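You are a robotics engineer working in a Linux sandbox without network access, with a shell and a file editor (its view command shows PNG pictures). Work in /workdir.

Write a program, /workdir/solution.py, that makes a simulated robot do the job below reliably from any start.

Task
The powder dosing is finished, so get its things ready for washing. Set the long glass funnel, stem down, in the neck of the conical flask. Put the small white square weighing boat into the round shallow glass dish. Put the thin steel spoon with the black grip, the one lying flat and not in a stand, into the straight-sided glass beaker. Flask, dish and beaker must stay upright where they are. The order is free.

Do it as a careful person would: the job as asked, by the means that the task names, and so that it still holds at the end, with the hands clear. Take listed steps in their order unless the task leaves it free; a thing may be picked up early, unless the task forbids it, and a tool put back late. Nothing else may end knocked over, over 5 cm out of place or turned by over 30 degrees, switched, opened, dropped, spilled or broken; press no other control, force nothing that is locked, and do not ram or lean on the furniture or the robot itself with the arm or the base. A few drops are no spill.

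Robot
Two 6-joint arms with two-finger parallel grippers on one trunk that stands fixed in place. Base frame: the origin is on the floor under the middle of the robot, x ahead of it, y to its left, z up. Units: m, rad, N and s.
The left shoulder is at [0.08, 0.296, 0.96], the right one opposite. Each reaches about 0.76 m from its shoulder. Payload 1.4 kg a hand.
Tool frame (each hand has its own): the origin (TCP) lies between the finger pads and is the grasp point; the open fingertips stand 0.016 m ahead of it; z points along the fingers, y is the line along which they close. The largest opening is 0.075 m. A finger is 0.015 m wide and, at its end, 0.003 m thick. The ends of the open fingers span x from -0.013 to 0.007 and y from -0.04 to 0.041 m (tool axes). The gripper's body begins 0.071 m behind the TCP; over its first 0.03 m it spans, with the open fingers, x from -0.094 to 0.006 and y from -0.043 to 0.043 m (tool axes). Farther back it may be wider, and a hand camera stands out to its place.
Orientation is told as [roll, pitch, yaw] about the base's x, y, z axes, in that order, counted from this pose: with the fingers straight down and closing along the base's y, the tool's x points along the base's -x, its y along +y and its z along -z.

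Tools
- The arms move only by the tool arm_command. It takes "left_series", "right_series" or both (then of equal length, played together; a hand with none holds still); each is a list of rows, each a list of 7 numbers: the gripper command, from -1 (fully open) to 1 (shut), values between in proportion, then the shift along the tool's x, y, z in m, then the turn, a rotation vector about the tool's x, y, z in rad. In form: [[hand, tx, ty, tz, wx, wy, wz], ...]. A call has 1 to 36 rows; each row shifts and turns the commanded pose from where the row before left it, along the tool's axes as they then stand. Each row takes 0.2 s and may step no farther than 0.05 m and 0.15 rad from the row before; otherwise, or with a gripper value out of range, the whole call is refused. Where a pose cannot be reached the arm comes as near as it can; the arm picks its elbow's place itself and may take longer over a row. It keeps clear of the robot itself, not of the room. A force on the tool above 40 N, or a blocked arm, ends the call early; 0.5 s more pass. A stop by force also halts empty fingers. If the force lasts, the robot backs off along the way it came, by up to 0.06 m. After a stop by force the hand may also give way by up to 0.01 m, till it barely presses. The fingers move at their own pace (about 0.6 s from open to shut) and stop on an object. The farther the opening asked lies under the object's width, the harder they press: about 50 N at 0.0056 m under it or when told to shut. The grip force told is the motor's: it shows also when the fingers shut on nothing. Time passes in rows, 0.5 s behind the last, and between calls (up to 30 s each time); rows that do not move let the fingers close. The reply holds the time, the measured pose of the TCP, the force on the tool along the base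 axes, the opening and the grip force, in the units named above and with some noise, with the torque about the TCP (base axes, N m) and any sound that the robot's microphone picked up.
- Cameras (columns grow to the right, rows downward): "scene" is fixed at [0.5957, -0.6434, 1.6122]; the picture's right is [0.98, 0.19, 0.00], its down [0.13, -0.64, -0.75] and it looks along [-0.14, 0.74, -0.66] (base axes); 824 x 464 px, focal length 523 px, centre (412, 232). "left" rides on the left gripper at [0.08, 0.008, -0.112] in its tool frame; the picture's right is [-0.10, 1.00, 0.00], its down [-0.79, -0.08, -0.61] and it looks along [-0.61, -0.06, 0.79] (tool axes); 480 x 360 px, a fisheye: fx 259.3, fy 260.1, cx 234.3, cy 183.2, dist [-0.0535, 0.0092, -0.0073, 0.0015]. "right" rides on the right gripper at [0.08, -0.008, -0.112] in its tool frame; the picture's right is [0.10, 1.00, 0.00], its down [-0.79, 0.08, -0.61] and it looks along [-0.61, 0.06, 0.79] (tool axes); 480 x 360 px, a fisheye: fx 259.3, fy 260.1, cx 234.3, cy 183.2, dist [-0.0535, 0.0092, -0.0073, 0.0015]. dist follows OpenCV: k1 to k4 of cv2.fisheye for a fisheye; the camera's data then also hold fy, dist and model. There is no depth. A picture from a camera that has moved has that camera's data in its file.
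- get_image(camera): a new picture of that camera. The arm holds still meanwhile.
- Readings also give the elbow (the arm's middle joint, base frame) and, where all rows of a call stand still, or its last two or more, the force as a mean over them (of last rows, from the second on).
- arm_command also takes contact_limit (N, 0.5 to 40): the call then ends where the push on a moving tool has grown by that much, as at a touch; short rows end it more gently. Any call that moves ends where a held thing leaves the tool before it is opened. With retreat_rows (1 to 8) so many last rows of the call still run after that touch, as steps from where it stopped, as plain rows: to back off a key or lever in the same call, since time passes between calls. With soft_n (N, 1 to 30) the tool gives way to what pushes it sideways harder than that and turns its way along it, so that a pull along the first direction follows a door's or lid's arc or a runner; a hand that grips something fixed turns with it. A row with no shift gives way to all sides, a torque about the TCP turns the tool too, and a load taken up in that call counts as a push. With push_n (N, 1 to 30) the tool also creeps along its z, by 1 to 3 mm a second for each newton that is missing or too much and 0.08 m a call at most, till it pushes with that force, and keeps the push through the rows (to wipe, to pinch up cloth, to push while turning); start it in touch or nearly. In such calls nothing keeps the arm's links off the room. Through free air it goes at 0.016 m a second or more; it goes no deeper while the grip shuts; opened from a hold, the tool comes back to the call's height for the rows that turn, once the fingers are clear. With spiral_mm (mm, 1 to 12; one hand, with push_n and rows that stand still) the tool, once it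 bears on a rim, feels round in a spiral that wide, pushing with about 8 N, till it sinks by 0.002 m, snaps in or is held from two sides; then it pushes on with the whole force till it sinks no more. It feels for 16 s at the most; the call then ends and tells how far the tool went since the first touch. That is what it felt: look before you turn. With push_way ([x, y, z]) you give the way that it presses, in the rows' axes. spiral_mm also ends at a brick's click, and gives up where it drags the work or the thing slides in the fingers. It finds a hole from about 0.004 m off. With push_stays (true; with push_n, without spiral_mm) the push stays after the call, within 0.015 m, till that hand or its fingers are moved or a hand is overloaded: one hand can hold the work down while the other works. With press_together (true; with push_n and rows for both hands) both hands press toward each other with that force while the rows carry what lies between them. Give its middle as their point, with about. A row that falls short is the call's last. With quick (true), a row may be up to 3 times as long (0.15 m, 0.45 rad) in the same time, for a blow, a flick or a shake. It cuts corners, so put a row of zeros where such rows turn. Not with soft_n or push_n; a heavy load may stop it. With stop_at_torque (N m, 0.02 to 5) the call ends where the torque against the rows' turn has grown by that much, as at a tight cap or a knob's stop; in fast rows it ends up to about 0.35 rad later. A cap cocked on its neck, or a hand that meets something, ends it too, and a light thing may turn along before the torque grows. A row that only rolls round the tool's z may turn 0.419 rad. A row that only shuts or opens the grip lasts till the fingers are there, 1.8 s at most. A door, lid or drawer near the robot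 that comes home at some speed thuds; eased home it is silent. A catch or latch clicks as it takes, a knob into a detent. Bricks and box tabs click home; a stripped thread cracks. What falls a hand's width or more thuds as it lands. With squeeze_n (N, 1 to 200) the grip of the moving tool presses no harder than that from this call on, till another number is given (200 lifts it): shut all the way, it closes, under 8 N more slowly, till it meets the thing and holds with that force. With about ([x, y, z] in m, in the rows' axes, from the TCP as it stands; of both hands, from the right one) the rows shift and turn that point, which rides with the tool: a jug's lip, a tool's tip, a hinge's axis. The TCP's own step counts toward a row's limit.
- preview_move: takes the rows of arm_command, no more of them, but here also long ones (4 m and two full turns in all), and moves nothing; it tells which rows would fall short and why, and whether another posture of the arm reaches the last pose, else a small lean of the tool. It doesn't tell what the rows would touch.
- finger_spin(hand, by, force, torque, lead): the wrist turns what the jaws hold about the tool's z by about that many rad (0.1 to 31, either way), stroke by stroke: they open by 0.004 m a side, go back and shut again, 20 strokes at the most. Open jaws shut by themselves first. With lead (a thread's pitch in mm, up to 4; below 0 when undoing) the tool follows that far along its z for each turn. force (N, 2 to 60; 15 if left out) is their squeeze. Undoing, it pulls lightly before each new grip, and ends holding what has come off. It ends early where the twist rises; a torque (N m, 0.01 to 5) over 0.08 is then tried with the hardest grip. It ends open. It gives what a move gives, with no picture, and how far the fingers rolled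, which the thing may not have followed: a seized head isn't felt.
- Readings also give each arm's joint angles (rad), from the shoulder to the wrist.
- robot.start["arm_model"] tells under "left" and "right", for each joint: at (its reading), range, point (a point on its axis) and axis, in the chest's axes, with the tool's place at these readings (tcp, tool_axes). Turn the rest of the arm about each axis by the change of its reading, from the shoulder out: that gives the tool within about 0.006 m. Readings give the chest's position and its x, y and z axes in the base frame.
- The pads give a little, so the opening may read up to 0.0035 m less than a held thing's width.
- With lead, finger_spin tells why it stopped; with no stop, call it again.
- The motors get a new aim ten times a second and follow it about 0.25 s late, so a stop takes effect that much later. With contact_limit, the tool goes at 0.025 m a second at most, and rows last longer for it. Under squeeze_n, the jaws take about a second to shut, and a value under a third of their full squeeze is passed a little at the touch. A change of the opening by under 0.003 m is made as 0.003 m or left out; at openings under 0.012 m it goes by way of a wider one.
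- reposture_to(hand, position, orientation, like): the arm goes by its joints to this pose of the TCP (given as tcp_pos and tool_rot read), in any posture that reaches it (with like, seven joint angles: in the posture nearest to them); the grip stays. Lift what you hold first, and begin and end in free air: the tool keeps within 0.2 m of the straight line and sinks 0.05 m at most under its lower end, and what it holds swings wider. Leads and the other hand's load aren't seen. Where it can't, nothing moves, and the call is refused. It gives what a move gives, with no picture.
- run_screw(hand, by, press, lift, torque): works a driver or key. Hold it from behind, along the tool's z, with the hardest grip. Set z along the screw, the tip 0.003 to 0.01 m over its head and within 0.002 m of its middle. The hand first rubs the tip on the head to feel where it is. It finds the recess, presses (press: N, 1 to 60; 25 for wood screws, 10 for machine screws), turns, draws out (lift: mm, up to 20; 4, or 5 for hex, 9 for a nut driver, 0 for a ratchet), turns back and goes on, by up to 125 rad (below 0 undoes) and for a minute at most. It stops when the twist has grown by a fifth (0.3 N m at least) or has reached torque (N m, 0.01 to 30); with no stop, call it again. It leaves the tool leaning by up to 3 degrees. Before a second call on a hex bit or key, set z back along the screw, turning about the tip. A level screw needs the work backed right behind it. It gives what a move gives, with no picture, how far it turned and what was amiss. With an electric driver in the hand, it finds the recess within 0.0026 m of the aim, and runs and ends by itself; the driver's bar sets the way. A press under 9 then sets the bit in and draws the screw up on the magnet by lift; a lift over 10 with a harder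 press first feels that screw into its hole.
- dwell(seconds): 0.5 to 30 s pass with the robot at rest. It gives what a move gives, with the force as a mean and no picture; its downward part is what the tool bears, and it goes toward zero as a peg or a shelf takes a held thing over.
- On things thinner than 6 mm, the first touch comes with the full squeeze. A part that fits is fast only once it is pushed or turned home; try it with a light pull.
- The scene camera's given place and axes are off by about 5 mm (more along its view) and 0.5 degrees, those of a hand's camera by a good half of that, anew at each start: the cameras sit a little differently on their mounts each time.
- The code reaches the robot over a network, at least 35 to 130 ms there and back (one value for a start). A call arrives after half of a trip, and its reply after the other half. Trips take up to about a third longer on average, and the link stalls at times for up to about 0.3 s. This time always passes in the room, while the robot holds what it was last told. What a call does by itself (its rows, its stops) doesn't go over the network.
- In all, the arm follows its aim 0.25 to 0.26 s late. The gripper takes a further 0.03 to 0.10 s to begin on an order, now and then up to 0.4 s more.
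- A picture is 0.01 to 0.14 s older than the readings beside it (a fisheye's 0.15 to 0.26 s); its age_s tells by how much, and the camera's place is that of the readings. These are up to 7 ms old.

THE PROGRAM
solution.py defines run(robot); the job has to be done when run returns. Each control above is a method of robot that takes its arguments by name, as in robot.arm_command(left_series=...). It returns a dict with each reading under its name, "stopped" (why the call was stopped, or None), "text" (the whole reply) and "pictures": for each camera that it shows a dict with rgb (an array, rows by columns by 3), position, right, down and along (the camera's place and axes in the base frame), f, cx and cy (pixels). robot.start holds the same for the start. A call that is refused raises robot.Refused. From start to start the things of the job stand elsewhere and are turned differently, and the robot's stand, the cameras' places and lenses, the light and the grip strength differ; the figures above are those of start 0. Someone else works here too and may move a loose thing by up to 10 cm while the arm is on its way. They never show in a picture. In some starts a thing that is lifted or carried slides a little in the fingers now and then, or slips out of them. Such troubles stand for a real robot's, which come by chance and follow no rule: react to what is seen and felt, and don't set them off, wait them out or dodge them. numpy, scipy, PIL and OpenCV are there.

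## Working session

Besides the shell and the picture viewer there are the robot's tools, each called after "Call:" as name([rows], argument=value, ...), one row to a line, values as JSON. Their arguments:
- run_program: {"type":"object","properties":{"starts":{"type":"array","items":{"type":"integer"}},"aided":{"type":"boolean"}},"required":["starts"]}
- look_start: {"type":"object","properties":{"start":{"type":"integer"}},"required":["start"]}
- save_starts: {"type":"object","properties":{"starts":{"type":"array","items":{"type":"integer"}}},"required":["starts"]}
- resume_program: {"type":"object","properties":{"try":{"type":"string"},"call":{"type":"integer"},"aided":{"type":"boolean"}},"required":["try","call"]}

Start 0 reads:
t: 0.0
left_tcp_pos: [0.3006, 0.2433, 0.8846]
left_tool_rot: [-0.009, -0.008, 0.0]
left_force: [0.3, 0.3, 0.4]
left_torque: [-0.03, 0.0, 0.01]
left_opening: 0.0749
left_finger_force: 0.1
left_joint angles: [0.192, 0.131, 0.0, 2.072, 0.929, 1.564, 0.192]
left_elbow: [0.1141, 0.2901, 1.2219]
right_tcp_pos: [0.2997, -0.2439, 0.8844]
right_tool_rot: [0.007, -0.003, -0.002]
right_force: [-0.6, -0.4, -0.4]
right_torque: [0.01, 0.0, -0.01]
right_opening: 0.0749
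right_finger_force: 0.1
right_joint angles: [0.19, 0.133, 0.0, 2.072, 0.932, 1.564, 0.192]
right_elbow: [0.114, -0.2901, 1.222]
chest position: [0.0003, -0.0002, 0.9602]
chest axes: [[1.0, 0.0, 0.0], [0.0, 1.0, 0.0], [0.0, 0.0, 1.0]]
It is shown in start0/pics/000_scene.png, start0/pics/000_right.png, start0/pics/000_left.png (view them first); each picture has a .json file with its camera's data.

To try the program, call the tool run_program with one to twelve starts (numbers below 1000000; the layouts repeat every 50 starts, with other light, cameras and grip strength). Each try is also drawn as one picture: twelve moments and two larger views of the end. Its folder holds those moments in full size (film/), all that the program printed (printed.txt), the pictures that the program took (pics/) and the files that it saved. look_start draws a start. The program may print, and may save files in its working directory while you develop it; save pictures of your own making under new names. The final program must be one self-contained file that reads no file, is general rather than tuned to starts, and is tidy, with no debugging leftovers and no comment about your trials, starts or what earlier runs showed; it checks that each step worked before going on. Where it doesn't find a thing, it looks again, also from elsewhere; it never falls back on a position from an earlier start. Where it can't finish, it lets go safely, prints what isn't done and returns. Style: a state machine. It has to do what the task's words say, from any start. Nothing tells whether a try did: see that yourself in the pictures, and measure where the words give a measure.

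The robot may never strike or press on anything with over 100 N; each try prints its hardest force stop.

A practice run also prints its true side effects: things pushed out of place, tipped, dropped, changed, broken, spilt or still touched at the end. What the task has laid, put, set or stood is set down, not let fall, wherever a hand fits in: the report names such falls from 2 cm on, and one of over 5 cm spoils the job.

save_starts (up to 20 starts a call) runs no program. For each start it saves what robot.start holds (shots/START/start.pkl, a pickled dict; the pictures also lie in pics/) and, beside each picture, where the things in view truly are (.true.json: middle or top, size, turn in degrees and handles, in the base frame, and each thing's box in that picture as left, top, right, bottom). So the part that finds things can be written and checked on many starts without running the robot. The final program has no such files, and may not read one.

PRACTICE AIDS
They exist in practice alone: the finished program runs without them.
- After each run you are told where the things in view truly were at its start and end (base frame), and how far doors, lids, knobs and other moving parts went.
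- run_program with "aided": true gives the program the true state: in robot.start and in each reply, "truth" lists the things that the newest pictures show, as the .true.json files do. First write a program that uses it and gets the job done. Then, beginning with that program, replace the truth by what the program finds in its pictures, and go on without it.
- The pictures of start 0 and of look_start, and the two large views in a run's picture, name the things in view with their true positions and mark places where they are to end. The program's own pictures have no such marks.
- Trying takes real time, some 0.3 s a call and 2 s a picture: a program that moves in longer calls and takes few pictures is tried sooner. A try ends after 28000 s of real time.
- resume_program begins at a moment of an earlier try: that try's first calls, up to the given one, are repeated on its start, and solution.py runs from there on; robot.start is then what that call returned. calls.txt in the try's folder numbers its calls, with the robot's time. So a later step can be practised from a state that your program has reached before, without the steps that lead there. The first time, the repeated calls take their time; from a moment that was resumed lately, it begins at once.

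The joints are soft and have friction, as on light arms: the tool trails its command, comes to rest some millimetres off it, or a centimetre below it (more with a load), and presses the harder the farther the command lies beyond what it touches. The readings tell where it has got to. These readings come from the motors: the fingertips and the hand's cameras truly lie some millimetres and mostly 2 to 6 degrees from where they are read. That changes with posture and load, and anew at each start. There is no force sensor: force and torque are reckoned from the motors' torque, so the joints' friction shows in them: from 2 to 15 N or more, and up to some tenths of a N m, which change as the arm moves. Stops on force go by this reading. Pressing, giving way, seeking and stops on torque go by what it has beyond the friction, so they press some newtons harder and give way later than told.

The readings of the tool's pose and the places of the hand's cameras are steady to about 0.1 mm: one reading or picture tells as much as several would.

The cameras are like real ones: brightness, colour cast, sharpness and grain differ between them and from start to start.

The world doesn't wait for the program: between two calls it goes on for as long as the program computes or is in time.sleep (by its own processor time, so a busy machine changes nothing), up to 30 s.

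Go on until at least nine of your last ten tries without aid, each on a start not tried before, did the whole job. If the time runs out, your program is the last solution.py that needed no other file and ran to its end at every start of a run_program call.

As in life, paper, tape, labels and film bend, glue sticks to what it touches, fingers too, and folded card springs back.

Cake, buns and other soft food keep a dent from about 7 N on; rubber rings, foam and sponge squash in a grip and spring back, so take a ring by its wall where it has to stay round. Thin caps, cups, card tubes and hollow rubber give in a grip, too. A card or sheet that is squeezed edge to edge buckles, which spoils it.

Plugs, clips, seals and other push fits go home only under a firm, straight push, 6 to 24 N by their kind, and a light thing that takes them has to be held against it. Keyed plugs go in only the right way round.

```bash
cd /workdir; ls -laR . | head -50; cat start0/pics/*.json; nproc; free -g; python3 -c "import sys,cv2,numpy,scipy;print(sys.version,cv2.__version__,numpy.__version__,scipy.__version__)"; pip list 2>/dev/null
```

```text
.:
total 16
drwxr-xr-x  4 agent agent 4096 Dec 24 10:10 .
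drwxr-xr-x 22 root  root  4096 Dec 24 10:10 ..
drwxr-xr-x  2 agent agent 4096 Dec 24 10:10 pics
drwxr-xr-x  3 agent agent 4096 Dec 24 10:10 start0

./pics:
total 8
drwxr-xr-x 2 agent agent 4096 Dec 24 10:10 .
drwxr-xr-x 4 agent agent 4096 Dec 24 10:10 ..

./start0:
total 12
drwxr-xr-x 3 agent agent 4096 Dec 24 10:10 .
drwxr-xr-x 4 agent agent 4096 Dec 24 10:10 ..
drwxr-xr-x 2 agent agent 4096 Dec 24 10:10 pics

./start0/pics:
total 1100
drwxr-xr-x 2 agent agent   4096 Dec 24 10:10 .
drwxr-xr-x 3 agent agent   4096 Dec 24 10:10 ..
-rw-r--r-- 1 agent agent    274 Jan  1  1970 000_left.json
-rw-r--r-- 1 agent agent 264280 Jan  1  1970 000_left.png
-rw-r--r-- 1 agent agent    274 Jan  1  1970 000_right.json
-rw-r--r-- 1 agent agent 254523 Jan  1  1970 000_right.png
-rw-r--r-- 1 agent agent    197 Jan  1  1970 000_scene.json
-rw-r--r-- 1 agent agent 578613 Jan  1  1970 000_scene.png
{"position": [0.22, 0.2519, 0.9954], "right": [0.0989, 0.9951, -0.0077], "down": [0.782, -0.0729, 0.6191], "along": [0.6154, -0.0673, -0.7853], "f": 259.3, "cx": 234.3, "cy": 183.2, "fy": 260.1, "dist": [-0.0535, 0.0092, -0.0073, 0.0015], "model": "fisheye", "age_s": 0.244}{"position": [0.2199, -0.253, 0.996], "right": [-0.0954, 0.9954, 0.0079], "down": [0.7854, 0.0704, 0.6149], "along": [0.6115, 0.0649, -0.7886], "f": 259.3, "cx": 234.3, "cy": 183.2, "fy": 260.1, "dist": [-0.0535, 0.0092, -0.0073, 0.0015], "model": "fisheye", "age_s": 0.206}{"position": [0.5957, -0.6434, 1.6122], "right": [0.9815, 0.1915, 0.0], "down": [0.1256, -0.644, -0.7546], "along": [-0.1445, 0.7407, -0.6562], "f": 522.7, "cx": 412.0, "cy": 232.0, "age_s": 0.041}2
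               total        used        free      shared  buff/cache   available
Mem:               3           0           3           0           0           3
Swap:              0           0           0
3.13.15 (main, Aug  5 2026, 12:25:43) [GCC 15.3.0] 4.12.0 2.3.5 1.16.1
```

View /workdir/start0/pics/000_scene.png

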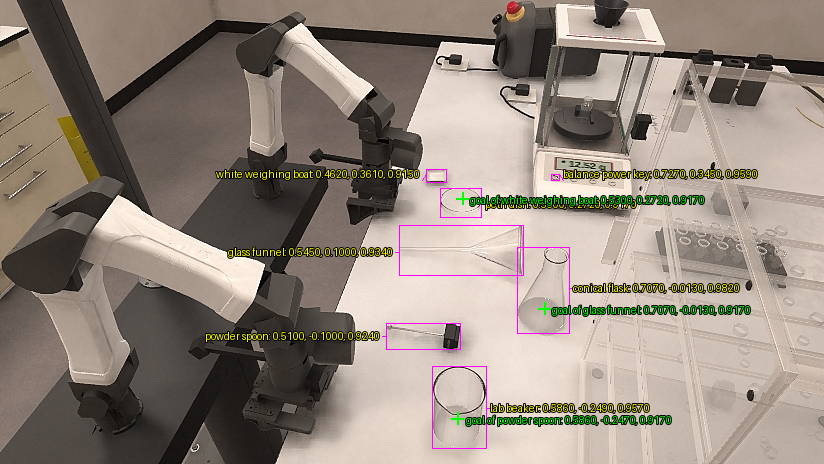

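View /workdir/start0/pics/000_right.png

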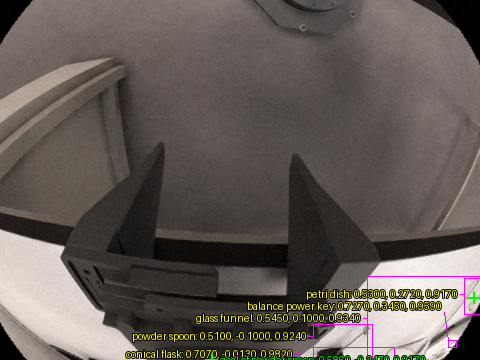

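View /workdir/start0/pics/000_left.png

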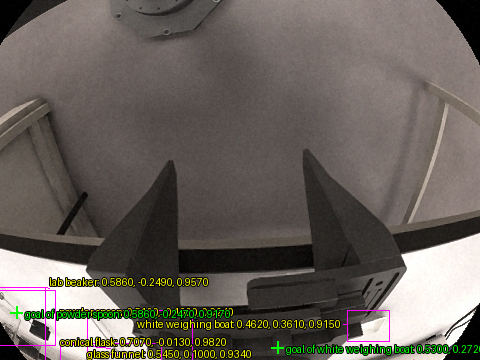

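Call:
save_starts(starts=[0,1,2,3,4,5,6,7,8,9,10,11,12,13,14,15,16,17,18,19])

```text
shots/0: start.pkl, pics/000_scene.true.json, pics/000_right.true.json, pics/000_left.true.json
shots/1: start.pkl, pics/000_scene.true.json, pics/000_right.true.json, pics/000_left.true.json
shots/2: start.pkl, pics/000_scene.true.json, pics/000_right.true.json, pics/000_left.true.json
shots/3: start.pkl, pics/000_scene.true.json, pics/000_right.true.json, pics/000_left.true.json
shots/4: start.pkl, pics/000_scene.true.json, pics/000_right.true.json, pics/000_left.true.json
shots/5: start.pkl, pics/000_scene.true.json, pics/000_right.true.json, pics/000_left.true.json
shots/6: start.pkl, pics/000_scene.true.json, pics/000_right.true.json, pics/000_left.true.json
shots/7: start.pkl, pics/000_scene.true.json, pics/000_right.true.json, pics/000_left.true.json
shots/8: start.pkl, pics/000_scene.true.json, pics/000_right.true.json, pics/000_left.true.json
shots/9: start.pkl, pics/000_scene.true.json, pics/000_right.true.json, pics/000_left.true.json
shots/10: start.pkl, pics/000_scene.true.json, pics/000_right.true.json, pics/000_left.true.json
shots/11: start.pkl, pics/000_scene.true.json, pics/000_right.true.json, pics/000_left.true.json
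shots/12: start.pkl, pics/000_scene.true.json, pics/000_right.true.json, pics/000_left.true.json
shots/13: start.pkl, pics/000_scene.true.json, pics/000_right.true.json, pics/000_left.true.json
shots/14: start.pkl, pics/000_scene.true.json, pics/000_right.true.json, pics/000_left.true.json
shots/15: start.pkl, pics/000_scene.true.json, pics/000_right.true.json, pics/000_left.true.json
shots/16: start.pkl, pics/000_scene.true.json, pics/000_right.true.json, pics/000_left.true.json
shots/17: start.pkl, pics/000_scene.true.json, pics/000_right.true.json, pics/000_left.true.json
shots/18: start.pkl, pics/000_scene.true.json, pics/000_right.true.json, pics/000_left.true.json
shots/19: start.pkl, pics/000_scene.true.json, pics/000_right.true.json, pics/000_left.true.json
```

```bash
cd /workdir; ls shots/0/pics; cat shots/0/pics/000_scene.true.json; python3 -c "
import pickle
d=pickle.load(open('shots/0/start.pkl','rb'))
for k,v in d.items():
    if k=='pictures':
        for c,p in v.items(): print(c,{a:(b if a!='rgb' else b.shape) for a,b in p.items()})
    else: print(k,':',v)
"
```

```text
000_left.json
000_left.png
000_left.true.json
000_right.json
000_right.png
000_right.true.json
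000_scene.json
000_scene.png
000_scene.true.json
{"time_s": 0.0, "things": [{"name": "glass funnel", "centre": [0.545, 0.1, 0.934], "size": [0.09, 0.09, 0.236], "yaw": 180.0, "tilt": 80, "foot_top_z": [0.87, 0.999], "box": [399, 225, 523, 275]}, {"name": "conical flask", "centre": [0.707, -0.013, 0.982], "size": [0.084, 0.084, 0.145], "yaw": 78.0, "tilt": 0, "foot_top_z": [0.91, 1.055], "box": [517, 247, 569, 333]}, {"name": "white weighing boat", "centre": [0.462, 0.361, 0.915], "size": [0.046, 0.046, 0.01], "yaw": 11.0, "tilt": 0, "foot_top_z": [0.91, 0.92], "box": [426, 169, 446, 182]}, {"name": "petri dish", "centre": [0.53, 0.272, 0.917], "size": [0.088, 0.088, 0.014], "yaw": -176.0, "tilt": 0, "foot_top_z": [0.91, 0.924], "box": [440, 188, 481, 217]}, {"name": "powder spoon", "centre": [0.51, -0.1, 0.924], "size": [0.028, 0.032, 0.124], "yaw": -179.0, "tilt": 90, "foot_top_z": [0.91, 0.938], "box": [386, 323, 460, 349]}, {"name": "lab beaker", "centre": [0.586, -0.249, 0.957], "size": [0.075, 0.071, 0.095], "yaw": 84.0, "tilt": 0, "foot_top_z": [0.91, 1.005], "box": [432, 366, 486, 448]}, {"name": "balance power key", "centre": [0.727, 0.345, 0.959], "handles": [[0.727, 0.344, 0.961]], "moves": "slides", "axis": [0.0, 0.28, -0.96], "now": -0.0, "shut_open": [0.0, 0.002], "box": [551, 174, 559, 180]}]}stopped : None
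text : t: 0.0
left_tcp_pos: [0.3006, 0.2433, 0.8846]
left_tool_rot: [-0.009, -0.008, 0.0]
left_force: [0.3, 0.3, 0.4]
left_torque: [-0.03, 0.0, 0.01]
left_opening: 0.0749
left_finger_force: 0.1
left_joint angles: [0.192, 0.131, 0.0, 2.072, 0.929, 1.564, 0.192]
left_elbow: [0.1141, 0.2901, 1.2219]
right_tcp_pos: [0.2997, -0.2439, 0.8844]
right_tool_rot: [0.007, -0.003, -0.002]
right_force: [-0.6, -0.4, -0.4]
right_torque: [0.01, 0.0, -0.01]
right_opening: 0.0749
right_finger_force: 0.1
right_joint angles: [0.19, 0.133, 0.0, 2.072, 0.932, 1.564, 0.192]
right_elbow: [0.114, -0.2901, 1.222]
chest position: [0.0003, -0.0002, 0.9602]
chest axes: [[1.0, 0.0, 0.0], [0.0, 1.0, 0.0], [0.0, 0.0, 1.0]]
t : 0.0
left_tcp_pos : [0.3006, 0.2433, 0.8846]
left_tool_rot : [-0.009, -0.008, 0.0]
left_force : [0.3, 0.3, 0.4]
left_torque : [-0.03, 0.0, 0.01]
left_opening : 0.0749
left_finger_force : 0.1
left_joint angles : [0.192, 0.131, 0.0, 2.072, 0.929, 1.564, 0.192]
left_elbow : [0.1141, 0.2901, 1.2219]
right_tcp_pos : [0.2997, -0.2439, 0.8844]
right_tool_rot : [0.007, -0.003, -0.002]
right_force : [-0.6, -0.4, -0.4]
right_torque : [0.01, 0.0, -0.01]
right_opening : 0.0749
right_finger_force : 0.1
right_joint angles : [0.19, 0.133, 0.0, 2.072, 0.932, 1.564, 0.192]
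right_elbow : [0.114, -0.2901, 1.222]
chest position : [0.0003, -0.0002, 0.9602]
chest axes : [[1.0, 0.0, 0.0], [0.0, 1.0, 0.0], [0.0, 0.0, 1.0]]
scene {'position': array([ 0.5957, -0.6434,  1.6122]), 'right': array([0.9815, 0.1915, 0.    ]), 'down': array([ 0.1256, -0.644 , -0.7546]), 'along': array([-0.1445,  0.7407, -0.6562]), 'f': 522.7, 'cx': 412.0, 'cy': 232.0, 'age_s': 0.041, 'rgb': (464, 824, 3)}
right {'position': array([ 0.2199, -0.253 ,  0.996 ]), 'right': array([-0.0954,  0.9954,  0.0079]), 'down': array([0.7854, 0.0704, 0.6149]), 'along': array([ 0.6115,  0.0649, -0.7886]), 'f': 259.3, 'cx': 234.3, 'cy': 183.2, 'fy': 260.1, 'dist': array([-0.0535,  0.0092, -0.0073,  0.0015]), 'model': 'fisheye', 'age_s': 0.206, 'rgb': (360, 480, 3)}
left {'position': array([0.22  , 0.2519, 0.9954]), 'right': array([ 0.0989,  0.9951, -0.0077]), 'down': array([ 0.782 , -0.0729,  0.6191]), 'along': array([ 0.6154, -0.0673, -0.7853]), 'f': 259.3, 'cx': 234.3, 'cy': 183.2, 'fy': 260.1, 'dist': array([-0.0535,  0.0092, -0.0073,  0.0015]), 'model': 'fisheye', 'age_s': 0.244, 'rgb': (360, 480, 3)}
arm_model : {'left': {'at': [0.19251, 0.1316, 0.0, 2.07118, 0.92852, 1.56329, 0.19234], 'range': [[-2.58309, 3.01942], [-1.53589, 2.05949], [0.0, 0.0], [0.03491, 3.05433], [-1.53589, 1.53589], [0.03491, 3.10669], [-2.05949, 2.05949]], 'point': [[0.06, 0.3, -0.0409], [0.0796, 0.2961, 0.0], [0.0796, 0.2961, 0.0], [0.1136, 0.2895, 0.2617], [0.3424, 0.2449, 0.1654], [0.3819, 0.2372, 0.0918], [0.3435, 0.2445, 0.0561]], 'axis': [[0.0, 0.0, -1.0], [0.1913, 0.9815, 0.0], [0.0, 0.0, 0.0], [0.1913, 0.9815, 0.0], [0.1913, 0.9815, 0.0], [0.9815, -0.1913, 0.0102], [-0.0086, 0.0093, 0.9999]], 'slides': [False, False, False, False, False, False, False], 'tcp': [0.3006, 0.2433, -0.0753], 'tool_axes': [[-1.0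, 0.0001, -0.0086], [0.0002, 1.0, -0.0093], [0.0086, -0.0093, -0.9999]]}, 'right': {'at': [0.19111, 0.13352, 0.0, 2.07171, 0.93183, 1.56416, 0.19199], 'range': [[-2.58309, 3.01942], [-1.53589, 2.05949], [0.0, 0.0], [0.03491, 3.05433], [-1.53589, 1.53589], [0.03491, 3.10669], [-2.05949, 2.05949]], 'point': [[0.06, -0.3, -0.0409], [0.0796, -0.2962, 0.0], [0.0796, -0.2962, 0.0], [0.1141, -0.2895, 0.2617], [0.3428, -0.2453, 0.1648], [0.3819, -0.2377, 0.091], [0.3432, -0.245, 0.0555]], 'axis': [[0.0, 0.0, 1.0], [-0.1899, 0.9818, 0.0], [0.0, 0.0, 0.0], [-0.1899, 0.9818, 0.0], [-0.1899, 0.9818, 0.0], [-0.9818, -0.1899, -0.0047], [0.0034, 0.0074, -1.0]], 'slides': [False, False, False, False, False, False, False], 'tcp': [0.2997, -0.244, -0.0757], 'tool_axes': [[-1.0, 0.0009, -0.0034], [0.0009, 1.0, 0.0074], [0.0034, 0.0074, -1.0]]}}
```

Call:
save_starts(starts=[20,21,22,23,24,25,26,27,28,29,30,31,32,33,34,35,36,37,38,39])

```text
shots/20: start.pkl, pics/000_scene.true.json, pics/000_right.true.json, pics/000_left.true.json
shots/21: start.pkl, pics/000_scene.true.json, pics/000_right.true.json, pics/000_left.true.json
shots/22: start.pkl, pics/000_scene.true.json, pics/000_right.true.json, pics/000_left.true.json
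shots/23: start.pkl, pics/000_scene.true.json, pics/000_right.true.json, pics/000_left.true.json
shots/24: start.pkl, pics/000_scene.true.json, pics/000_right.true.json, pics/000_left.true.json
shots/25: start.pkl, pics/000_scene.true.json, pics/000_right.true.json, pics/000_left.true.json
shots/26: start.pkl, pics/000_scene.true.json, pics/000_right.true.json, pics/000_left.true.json
shots/27: start.pkl, pics/000_scene.true.json, pics/000_right.true.json, pics/000_left.true.json
shots/28: start.pkl, pics/000_scene.true.json, pics/000_right.true.json, pics/000_left.true.json
shots/29: start.pkl, pics/000_scene.true.json, pics/000_right.true.json, pics/000_left.true.json
shots/30: start.pkl, pics/000_scene.true.json, pics/000_right.true.json, pics/000_left.true.json
shots/31: start.pkl, pics/000_scene.true.json, pics/000_right.true.json, pics/000_left.true.json
shots/32: start.pkl, pics/000_scene.true.json, pics/000_right.true.json, pics/000_left.true.json
shots/33: start.pkl, pics/000_scene.true.json, pics/000_right.true.json, pics/000_left.true.json
shots/34: start.pkl, pics/000_scene.true.json, pics/000_right.true.json, pics/000_left.true.json
shots/35: start.pkl, pics/000_scene.true.json, pics/000_right.true.json, pics/000_left.true.json
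shots/36: start.pkl, pics/000_scene.true.json, pics/000_right.true.json, pics/000_left.true.json
shots/37: start.pkl, pics/000_scene.true.json, pics/000_right.true.json, pics/000_left.true.json
shots/38: start.pkl, pics/000_scene.true.json, pics/000_right.true.json, pics/000_left.true.json
shots/39: start.pkl, pics/000_scene.true.json, pics/000_right.true.json, pics/000_left.true.json
```

```bash
cd /workdir; mkdir -p dev; cat > dev/mont.py <<'E'
import cv2,numpy as np,sys
def mont(files,out,cols=2,scale=1.0,labels=None):
    ims=[]
    for i,f in enumerate(files):
        im=cv2.imread(f) if isinstance(f,str) else f.copy()
        if scale!=1: im=cv2.resize(im,None,fx=scale,fy=scale,interpolation=cv2.INTER_AREA if scale<1 else cv2.INTER_CUBIC)
        if labels: cv2.putText(im,str(labels[i]),(5,18),0,0.6,(0,0,255),2)
        ims.append(im)
    h=max(i.shape[0] for i in ims);w=max(i.shape[1] for i in ims)
    rows=(len(ims)+cols-1)//cols
    M=np.zeros((rows*h,cols*w,3),np.uint8)
    for k,i in enumerate(ims):
        M[k//cols*h:k//cols*h+i.shape[0],k%cols*w:k%cols*w+i.shape[1]]=i
    cv2.imwrite(out,M)
E
cd dev; python3 -c "
from mont import *
mont([f'../shots/{i}/pics/000_scene.png' for i in range(6)],'m0.png',labels=range(6))
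mont([f'../shots/{i}/pics/000_scene.png' for i in range(6,12)],'m1.png',labels=range(6,12))
"
python3 -c "
import json
for i in range(20):
    d=json.load(open(f'../shots/{i}/pics/000_scene.true.json'));c=json.load(open(f'../shots/{i}/pics/000_scene.json'))
    print(i,c['position'],c['along'],c['f'])
    for t in d['things']: print('    ',t['name'],t['centre'],t.get('size'),t.get('yaw'),t.get('tilt'),t.get('foot_top_z'))
"
```

```text
0 [0.5957, -0.6434, 1.6122] [-0.1445, 0.7407, -0.6562] 522.7
     glass funnel [0.545, 0.1, 0.934] [0.09, 0.09, 0.236] 180.0 80 [0.87, 0.999]
     conical flask [0.707, -0.013, 0.982] [0.084, 0.084, 0.145] 78.0 0 [0.91, 1.055]
     white weighing boat [0.462, 0.361, 0.915] [0.046, 0.046, 0.01] 11.0 0 [0.91, 0.92]
     petri dish [0.53, 0.272, 0.917] [0.088, 0.088, 0.014] -176.0 0 [0.91, 0.924]
     powder spoon [0.51, -0.1, 0.924] [0.028, 0.032, 0.124] -179.0 90 [0.91, 0.938]
     lab beaker [0.586, -0.249, 0.957] [0.075, 0.071, 0.095] 84.0 0 [0.91, 1.005]
     balance power key [0.727, 0.345, 0.959] None None None None
1 [0.1661, -0.7019, 1.7361] [0.2938, 0.7159, -0.6333] 637.4
     glass funnel [0.495, 0.05, 0.934] [0.09, 0.09, 0.236] 180.0 80 [0.87, 0.999]
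     conical flask [0.704, -0.015, 0.982] [0.084, 0.084, 0.145] -172.0 0 [0.91, 1.055]
     white weighing boat [0.519, 0.387, 0.915] [0.046, 0.046, 0.01] 156.0 0 [0.91, 0.92]
     petri dish [0.485, 0.261, 0.917] [0.088, 0.088, 0.014] -15.0 0 [0.91, 0.924]
     powder spoon [0.46, -0.15, 0.924] [0.028, 0.032, 0.124] -179.0 90 [0.91, 0.938]
     lab beaker [0.574, -0.067, 0.957] [0.075, 0.071, 0.095] 83.0 0 [0.91, 1.005]
     balance power key [0.677, 0.295, 0.959] None None None None
     balance front door [0.642, 0.47, 1.099] None None None None
     balance tare key [0.717, 0.295, 0.959] None None None None
2 [-0.3148, -0.8916, 2.3452] [0.4287, 0.4863, -0.7614] 637.4
     glass funnel [0.495, 0.05, 0.934] [0.09, 0.09, 0.236] 180.0 80 [0.87, 0.999]
     conical flask [0.692, 0.004, 0.982] [0.084, 0.084, 0.145] 153.0 0 [0.91, 1.055]
     white weighing boat [0.46, 0.15, 0.915] [0.046, 0.046, 0.01] 159.0 0 [0.91, 0.92]
     petri dish [0.538, 0.296, 0.917] [0.088, 0.088, 0.014] -113.0 0 [0.91, 0.924]
     powder spoon [0.46, -0.15, 0.924] [0.028, 0.032, 0.124] -179.0 90 [0.91, 0.938]
     lab beaker [0.587, -0.273, 0.957] [0.075, 0.071, 0.095] 167.0 0 [0.91, 1.005]
     balance power key [0.677, 0.295, 0.959] None None None None
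     balance front door [0.642, 0.47, 1.099] None None None None
3 [0.2057, -0.6879, 1.7499] [0.2744, 0.6984, -0.661] 637.4
     glass funnel [0.495, 0.05, 0.934] [0.09, 0.09, 0.236] 180.0 80 [0.87, 0.999]
     conical flask [0.5, -0.064, 0.982] [0.084, 0.084, 0.145] -112.0 0 [0.91, 1.055]
     white weighing boat [0.529, 0.286, 0.915] [0.046, 0.046, 0.01] 119.0 0 [0.91, 0.92]
     petri dish [0.635, 0.18, 0.917] [0.088, 0.088, 0.014] -3.0 0 [0.91, 0.924]
     powder spoon [0.46, -0.15, 0.924] [0.028, 0.032, 0.124] -179.0 90 [0.91, 0.938]
     lab beaker [0.637, -0.122, 0.957] [0.075, 0.071, 0.095] 150.0 0 [0.91, 1.005]
     balance power key [0.677, 0.295, 0.959] None None None None
     balance front door [0.642, 0.47, 1.099] None None None None
     balance tare key [0.717, 0.295, 0.959] None None None None
4 [0.5478, 0.6835, 1.6802] [-0.1442, -0.703, -0.6964] 432.6
     glass funnel [0.545, 0.1, 0.934] [0.09, 0.09, 0.236] 180.0 80 [0.87, 0.999]
     conical flask [0.672, -0.106, 0.982] [0.084, 0.084, 0.145] -145.0 0 [0.91, 1.055]
     white weighing boat [0.493, 0.347, 0.915] [0.046, 0.046, 0.01] 37.0 0 [0.91, 0.92]
     petri dish [0.581, 0.229, 0.917] [0.088, 0.088, 0.014] 118.0 0 [0.91, 0.924]
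     powder spoon [0.51, -0.1, 0.924] [0.028, 0.032, 0.124] -179.0 90 [0.91, 0.938]
     lab beaker [0.558, -0.241, 0.957] [0.075, 0.071, 0.095] -52.0 0 [0.91, 1.005]
     balance power key [0.727, 0.345, 0.959] None None None None
5 [0.8179, 0.4098, 1.8123] [-0.4393, -0.4523, -0.7761] 563.5
     glass funnel [0.545, 0.0, 0.934] [0.09, 0.09, 0.236] 180.0 80 [0.87, 0.999]
     conical flask [0.734, -0.078, 0.982] [0.084, 0.084, 0.145] 175.0 0 [0.91, 1.055]
     white weighing boat [0.443, 0.298, 0.915] [0.046, 0.046, 0.01] 75.0 0 [0.91, 0.92]
     petri dish [0.589, 0.157, 0.917] [0.088, 0.088, 0.014] -68.0 0 [0.91, 0.924]
     powder spoon [0.51, -0.2, 0.924] [0.028, 0.032, 0.124] -179.0 90 [0.91, 0.938]
     lab beaker [0.621, -0.314, 0.957] [0.075, 0.071, 0.095] -29.0 0 [0.91, 1.005]
     balance power key [0.727, 0.245, 0.959] None None None None
6 [0.7762, 0.4657, 1.8257] [-0.3728, -0.4686, -0.8009] 473.7
     glass funnel [0.495, 0.05, 0.934] [0.09, 0.09, 0.236] 180.0 80 [0.87, 0.999]
     conical flask [0.632, -0.074, 0.982] [0.084, 0.084, 0.145] -77.0 0 [0.91, 1.055]
     white weighing boat [0.527, 0.337, 0.915] [0.046, 0.046, 0.01] -171.0 0 [0.91, 0.92]
     petri dish [0.571, 0.174, 0.917] [0.088, 0.088, 0.014] -68.0 0 [0.91, 0.924]
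     powder spoon [0.46, -0.15, 0.924] [0.028, 0.032, 0.124] -179.0 90 [0.91, 0.938]
     lab beaker [0.594, -0.301, 0.957] [0.075, 0.071, 0.095] 141.0 0 [0.91, 1.005]
     balance power key [0.677, 0.295, 0.959] None None None None
     balance front door [0.642, 0.47, 1.099] None None None None
     balance tare key [0.717, 0.295, 0.959] None None None None
7 [1.0743, 0.3857, 1.6021] [-0.7018, -0.4061, -0.5853] 637.4
     glass funnel [0.495, 0.05, 0.934] [0.09, 0.09, 0.236] 180.0 80 [0.87, 0.999]
     conical flask [0.725, 0.033, 0.982] [0.084, 0.084, 0.145] -145.0 0 [0.91, 1.055]
     white weighing boat [0.398, 0.196, 0.915] [0.046, 0.046, 0.01] -15.0 0 [0.91, 0.92]
     petri dish [0.527, 0.234, 0.917] [0.088, 0.088, 0.014] 1.0 0 [0.91, 0.924]
     powder spoon [0.46, -0.15, 0.924] [0.028, 0.032, 0.124] -179.0 90 [0.91, 0.938]
     lab beaker [0.63, -0.146, 0.957] [0.075, 0.071, 0.095] -164.0 0 [0.91, 1.005]
     balance power key [0.677, 0.295, 0.959] None None None None
     balance front door [0.642, 0.47, 1.099] None None None None
     balance tare key [0.717, 0.295, 0.959] None None None None
8 [0.5169, -0.7395, 1.7275] [-0.0396, 0.7584, -0.6506] 637.4
     glass funnel [0.495, 0.05, 0.934] [0.09, 0.09, 0.236] 180.0 80 [0.87, 0.999]
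     conical flask [0.647, -0.067, 0.982] [0.084, 0.084, 0.145] -164.0 0 [0.91, 1.055]
     white weighing boat [0.562, 0.27, 0.915] [0.046, 0.046, 0.01] -143.0 0 [0.91, 0.92]
     petri dish [0.453, 0.262, 0.917] [0.088, 0.088, 0.014] -9.0 0 [0.91, 0.924]
     powder spoon [0.46, -0.15, 0.924] [0.028, 0.032, 0.124] -179.0 90 [0.91, 0.938]
     lab beaker [0.625, -0.196, 0.957] [0.075, 0.071, 0.095] -20.0 0 [0.91, 1.005]
     balance power key [0.677, 0.295, 0.959] None None None None
     balance front door [0.642, 0.47, 1.099] None None None None
     balance tare key [0.717, 0.295, 0.959] None None None None
9 [0.2414, -0.6192, 1.7932] [0.1924, 0.6064, -0.7715] 569.4
     glass funnel [0.495, -0.05, 0.934] [0.09, 0.09, 0.236] 180.0 80 [0.87, 0.999]
     conical flask [0.519, -0.162, 0.982] [0.084, 0.084, 0.145] -112.0 0 [0.91, 1.055]
     white weighing boat [0.531, 0.244, 0.915] [0.046, 0.046, 0.01] 82.0 0 [0.91, 0.92]
     petri dish [0.456, 0.059, 0.917] [0.088, 0.088, 0.014] -176.0 0 [0.91, 0.924]
     powder spoon [0.46, -0.25, 0.924] [0.028, 0.032, 0.124] -179.0 90 [0.91, 0.938]
     lab beaker [0.497, -0.342, 0.957] [0.075, 0.071, 0.095] 35.0 0 [0.91, 1.005]
     balance front door [0.642, 0.37, 1.099] None None None None
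     balance power key [0.677, 0.195, 0.959] None None None None
     analytical balance cord [0.578, 0.602, 0.919] None None None None
     balance tare key [0.717, 0.195, 0.959] None None None None
     analytical balance [0.737, 0.342, 1.072] [0.388, 0.21, 0.324] -90.0 0 [0.91, 1.234]
     glass vial [0.737, 0.378, 1.034] [0.025, 0.025, 0.057] -90.0 0 [1.006, 1.063]
     weighing pan [0.737, 0.379, 0.998] None None None None
10 [0.493, 0.5294, 1.8538] [0.0223, -0.5219, -0.8527] 498.7
     glass funnel [0.495, 0.0, 0.934] [0.09, 0.09, 0.236] 180.0 80 [0.87, 0.999]
     conical flask [0.7, -0.015, 0.982] [0.084, 0.084, 0.145] 172.0 0 [0.91, 1.055]
     white weighing boat [0.533, 0.319, 0.915] [0.046, 0.046, 0.01] 165.0 0 [0.91, 0.92]
     petri dish [0.642, 0.118, 0.917] [0.088, 0.088, 0.014] -4.0 0 [0.91, 0.924]
     powder spoon [0.46, -0.2, 0.924] [0.028, 0.032, 0.124] -179.0 90 [0.91, 0.938]
     lab beaker [0.623, -0.127, 0.957] [0.075, 0.071, 0.095] -53.0 0 [0.91, 1.005]
     balance front door [0.642, 0.42, 1.099] None None None None
     balance power key [0.677, 0.245, 0.959] None None None None
     analytical balance [0.737, 0.392, 1.072] [0.388, 0.21, 0.324] -90.0 0 [0.91, 1.234]
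     glass vial [0.737, 0.428, 1.034] [0.025, 0.025, 0.057] -90.0 0 [1.006, 1.063]
11 [0.1016, -0.4109, 1.8751] [0.4473, 0.3126, -0.838] 637.4
     glass funnel [0.545, -0.1, 0.934] [0.09, 0.09, 0.236] 180.0 80 [0.87, 0.999]
     conical flask [0.791, -0.152, 0.982] [0.084, 0.084, 0.145] 141.0 0 [0.91, 1.055]
     white weighing boat [0.474, 0.245, 0.915] [0.046, 0.046, 0.01] -82.0 0 [0.91, 0.92]
     petri dish [0.494, 0.106, 0.917] [0.088, 0.088, 0.014] -126.0 0 [0.91, 0.924]
     powder spoon [0.51, -0.3, 0.924] [0.028, 0.032, 0.124] -179.0 90 [0.91, 0.938]
     lab beaker [0.669, -0.414, 0.957] [0.075, 0.071, 0.095] -37.0 0 [0.91, 1.005]
     balance power key [0.727, 0.145, 0.959] None None None None
12 [0.6773, -0.7727, 1.6983] [-0.2267, 0.7175, -0.6587] 593.8
     glass funnel [0.495, 0.0, 0.934] [0.09, 0.09, 0.236] 180.0 80 [0.87, 0.999]
     conical flask [0.701, 0.006, 0.982] [0.084, 0.084, 0.145] 127.0 0 [0.91, 1.055]
     white weighing boat [0.578, 0.221, 0.915] [0.046, 0.046, 0.01] -170.0 0 [0.91, 0.92]
     petri dish [0.479, 0.219, 0.917] [0.088, 0.088, 0.014] 13.0 0 [0.91, 0.924]
     powder spoon [0.46, -0.2, 0.924] [0.028, 0.032, 0.124] -179.0 90 [0.91, 0.938]
     lab beaker [0.577, -0.306, 0.957] [0.075, 0.071, 0.095] -98.0 0 [0.91, 1.005]
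     balance front door [0.642, 0.42, 1.099] None None None None
     balance power key [0.677, 0.245, 0.959] None None None None
     balance tare key [0.717, 0.245, 0.959] None None None None
     analytical balance [0.737, 0.392, 1.072] [0.388, 0.21, 0.324] -90.0 0 [0.91, 1.234]
13 [0.4783, 0.5307, 1.8237] [-0.072, -0.5821, -0.81] 416.3
     glass funnel [0.545, 0.0, 0.934] [0.09, 0.09, 0.236] 180.0 80 [0.87, 0.999]
     conical flask [0.682, -0.214, 0.982] [0.084, 0.084, 0.145] -166.0 0 [0.91, 1.055]
     white weighing boat [0.437, 0.317, 0.915] [0.046, 0.046, 0.01] -138.0 0 [0.91, 0.92]
     petri dish [0.699, 0.136, 0.917] [0.088, 0.088, 0.014] -88.0 0 [0.91, 0.924]
     powder spoon [0.51, -0.2, 0.924] [0.028, 0.032, 0.124] -179.0 90 [0.91, 0.938]
     lab beaker [0.591, -0.336, 0.957] [0.075, 0.071, 0.095] 161.0 0 [0.91, 1.005]
     balance power key [0.727, 0.245, 0.959] None None None None
14 [0.719, 0.4361, 1.8558] [-0.3274, -0.4402, -0.8361] 480.9
     glass funnel [0.495, 0.1, 0.934] [0.09, 0.09, 0.236] 180.0 80 [0.87, 0.999]
     conical flask [0.711, -0.023, 0.982] [0.084, 0.084, 0.145] -151.0 0 [0.91, 1.055]
     white weighing boat [0.399, 0.257, 0.915] [0.046, 0.046, 0.01] 3.0 0 [0.91, 0.92]
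     petri dish [0.549, 0.299, 0.917] [0.088, 0.088, 0.014] -13.0 0 [0.91, 0.924]
     powder spoon [0.46, -0.1, 0.924] [0.028, 0.032, 0.124] -179.0 90 [0.91, 0.938]
     lab beaker [0.589, -0.252, 0.957] [0.075, 0.071, 0.095] 156.0 0 [0.91, 1.005]
     balance power key [0.677, 0.345, 0.959] None None None None
     balance front door [0.642, 0.52, 1.099] None None None None
     balance tare key [0.717, 0.345, 0.959] None None None None
15 [0.0896, -0.5359, 1.7798] [0.3923, 0.4766, -0.7868] 635.3
     glass funnel [0.545, -0.1, 0.934] [0.09, 0.09, 0.236] 180.0 80 [0.87, 0.999]
     conical flask [0.753, -0.189, 0.982] [0.084, 0.084, 0.145] 97.0 0 [0.91, 1.055]
     white weighing boat [0.434, 0.203, 0.915] [0.046, 0.046, 0.01] -95.0 0 [0.91, 0.92]
     petri dish [0.481, 0.021, 0.917] [0.088, 0.088, 0.014] -21.0 0 [0.91, 0.924]
     powder spoon [0.51, -0.3, 0.924] [0.028, 0.032, 0.124] -179.0 90 [0.91, 0.938]
     lab beaker [0.612, -0.374, 0.957] [0.075, 0.071, 0.095] -75.0 0 [0.91, 1.005]
     balance power key [0.727, 0.145, 0.959] None None None None
16 [0.047, -0.549, 1.7849] [0.3542, 0.4919, -0.7954] 427.1
     glass funnel [0.495, 0.05, 0.934] [0.09, 0.09, 0.236] 180.0 80 [0.87, 0.999]
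     conical flask [0.641, -0.074, 0.982] [0.084, 0.084, 0.145] -59.0 0 [0.91, 1.055]
     white weighing boat [0.551, 0.346, 0.915] [0.046, 0.046, 0.01] 109.0 0 [0.91, 0.92]
     petri dish [0.459, 0.174, 0.917] [0.088, 0.088, 0.014] -55.0 0 [0.91, 0.924]
     powder spoon [0.46, -0.15, 0.924] [0.028, 0.032, 0.124] -179.0 90 [0.91, 0.938]
     lab beaker [0.556, -0.236, 0.957] [0.075, 0.071, 0.095] -109.0 0 [0.91, 1.005]
     balance power key [0.677, 0.295, 0.959] None None None None
     balance front door [0.642, 0.47, 1.099] None None None None
     balance tare key [0.717, 0.295, 0.959] None None None None
17 [0.7271, 0.7797, 1.9432] [-0.2516, -0.6436, -0.7228] 597.4
     glass funnel [0.545, 0.0, 0.934] [0.09, 0.09, 0.236] 180.0 80 [0.87, 0.999]
     conical flask [0.605, -0.117, 0.982] [0.084, 0.084, 0.145] 107.0 0 [0.91, 1.055]
     white weighing boat [0.603, 0.264, 0.915] [0.046, 0.046, 0.01] 63.0 0 [0.91, 0.92]
     petri dish [0.469, 0.116, 0.917] [0.088, 0.088, 0.014] -176.0 0 [0.91, 0.924]
     powder spoon [0.51, -0.2, 0.924] [0.028, 0.032, 0.124] -179.0 90 [0.91, 0.938]
     lab beaker [0.549, -0.329, 0.957] [0.075, 0.071, 0.095] 34.0 0 [0.91, 1.005]
     balance power key [0.727, 0.245, 0.959] None None None None
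18 [-0.1612, -0.7366, 2.0115] [0.4142, 0.5316, -0.7388] 605.2
     glass funnel [0.495, 0.1, 0.934] [0.09, 0.09, 0.236] 180.0 80 [0.87, 0.999]
     conical flask [0.669, -0.007, 0.982] [0.084, 0.084, 0.145] 96.0 0 [0.91, 1.055]
     white weighing boat [0.393, 0.255, 0.915] [0.046, 0.046, 0.01] -12.0 0 [0.91, 0.92]
     petri dish [0.529, 0.351, 0.917] [0.088, 0.088, 0.014] 100.0 0 [0.91, 0.924]
     powder spoon [0.46, -0.1, 0.924] [0.028, 0.032, 0.124] -179.0 90 [0.91, 0.938]
     lab beaker [0.639, -0.213, 0.957] [0.075, 0.071, 0.095] 163.0 0 [0.91, 1.005]
     balance power key [0.677, 0.345, 0.959] None None None None
     balance front door [0.642, 0.52, 1.099] None None None None
     balance tare key [0.717, 0.345, 0.959] None None None None
19 [0.0145, -0.4359, 1.8284] [0.4439, 0.3254, -0.8349] 460.1
     glass funnel [0.495, -0.05, 0.934] [0.09, 0.09, 0.236] 180.0 80 [0.87, 0.999]
     conical flask [0.685, -0.089, 0.982] [0.084, 0.084, 0.145] 178.0 0 [0.91, 1.055]
     white weighing boat [0.583, 0.292, 0.915] [0.046, 0.046, 0.01] -168.0 0 [0.91, 0.92]
     petri dish [0.445, 0.137, 0.917] [0.088, 0.088, 0.014] 102.0 0 [0.91, 0.924]
     powder spoon [0.46, -0.25, 0.924] [0.028, 0.032, 0.124] -179.0 90 [0.91, 0.938]
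     lab beaker [0.61, -0.398, 0.957] [0.075, 0.071, 0.095] -161.0 0 [0.91, 1.005]
     balance front door [0.642, 0.37, 1.099] None None None None
     balance power key [0.677, 0.195, 0.959] None None None None
     analytical balance cord [0.578, 0.602, 0.919] None None None None
     analytical balance [0.737, 0.342, 1.072] [0.388, 0.21, 0.324] -90.0 0 [0.91, 1.234]
     glass vial [0.737, 0.378, 1.034] [0.025, 0.025, 0.057] -90.0 0 [1.006, 1.063]
     weighing pan [0.737, 0.379, 0.998] None None None None
```

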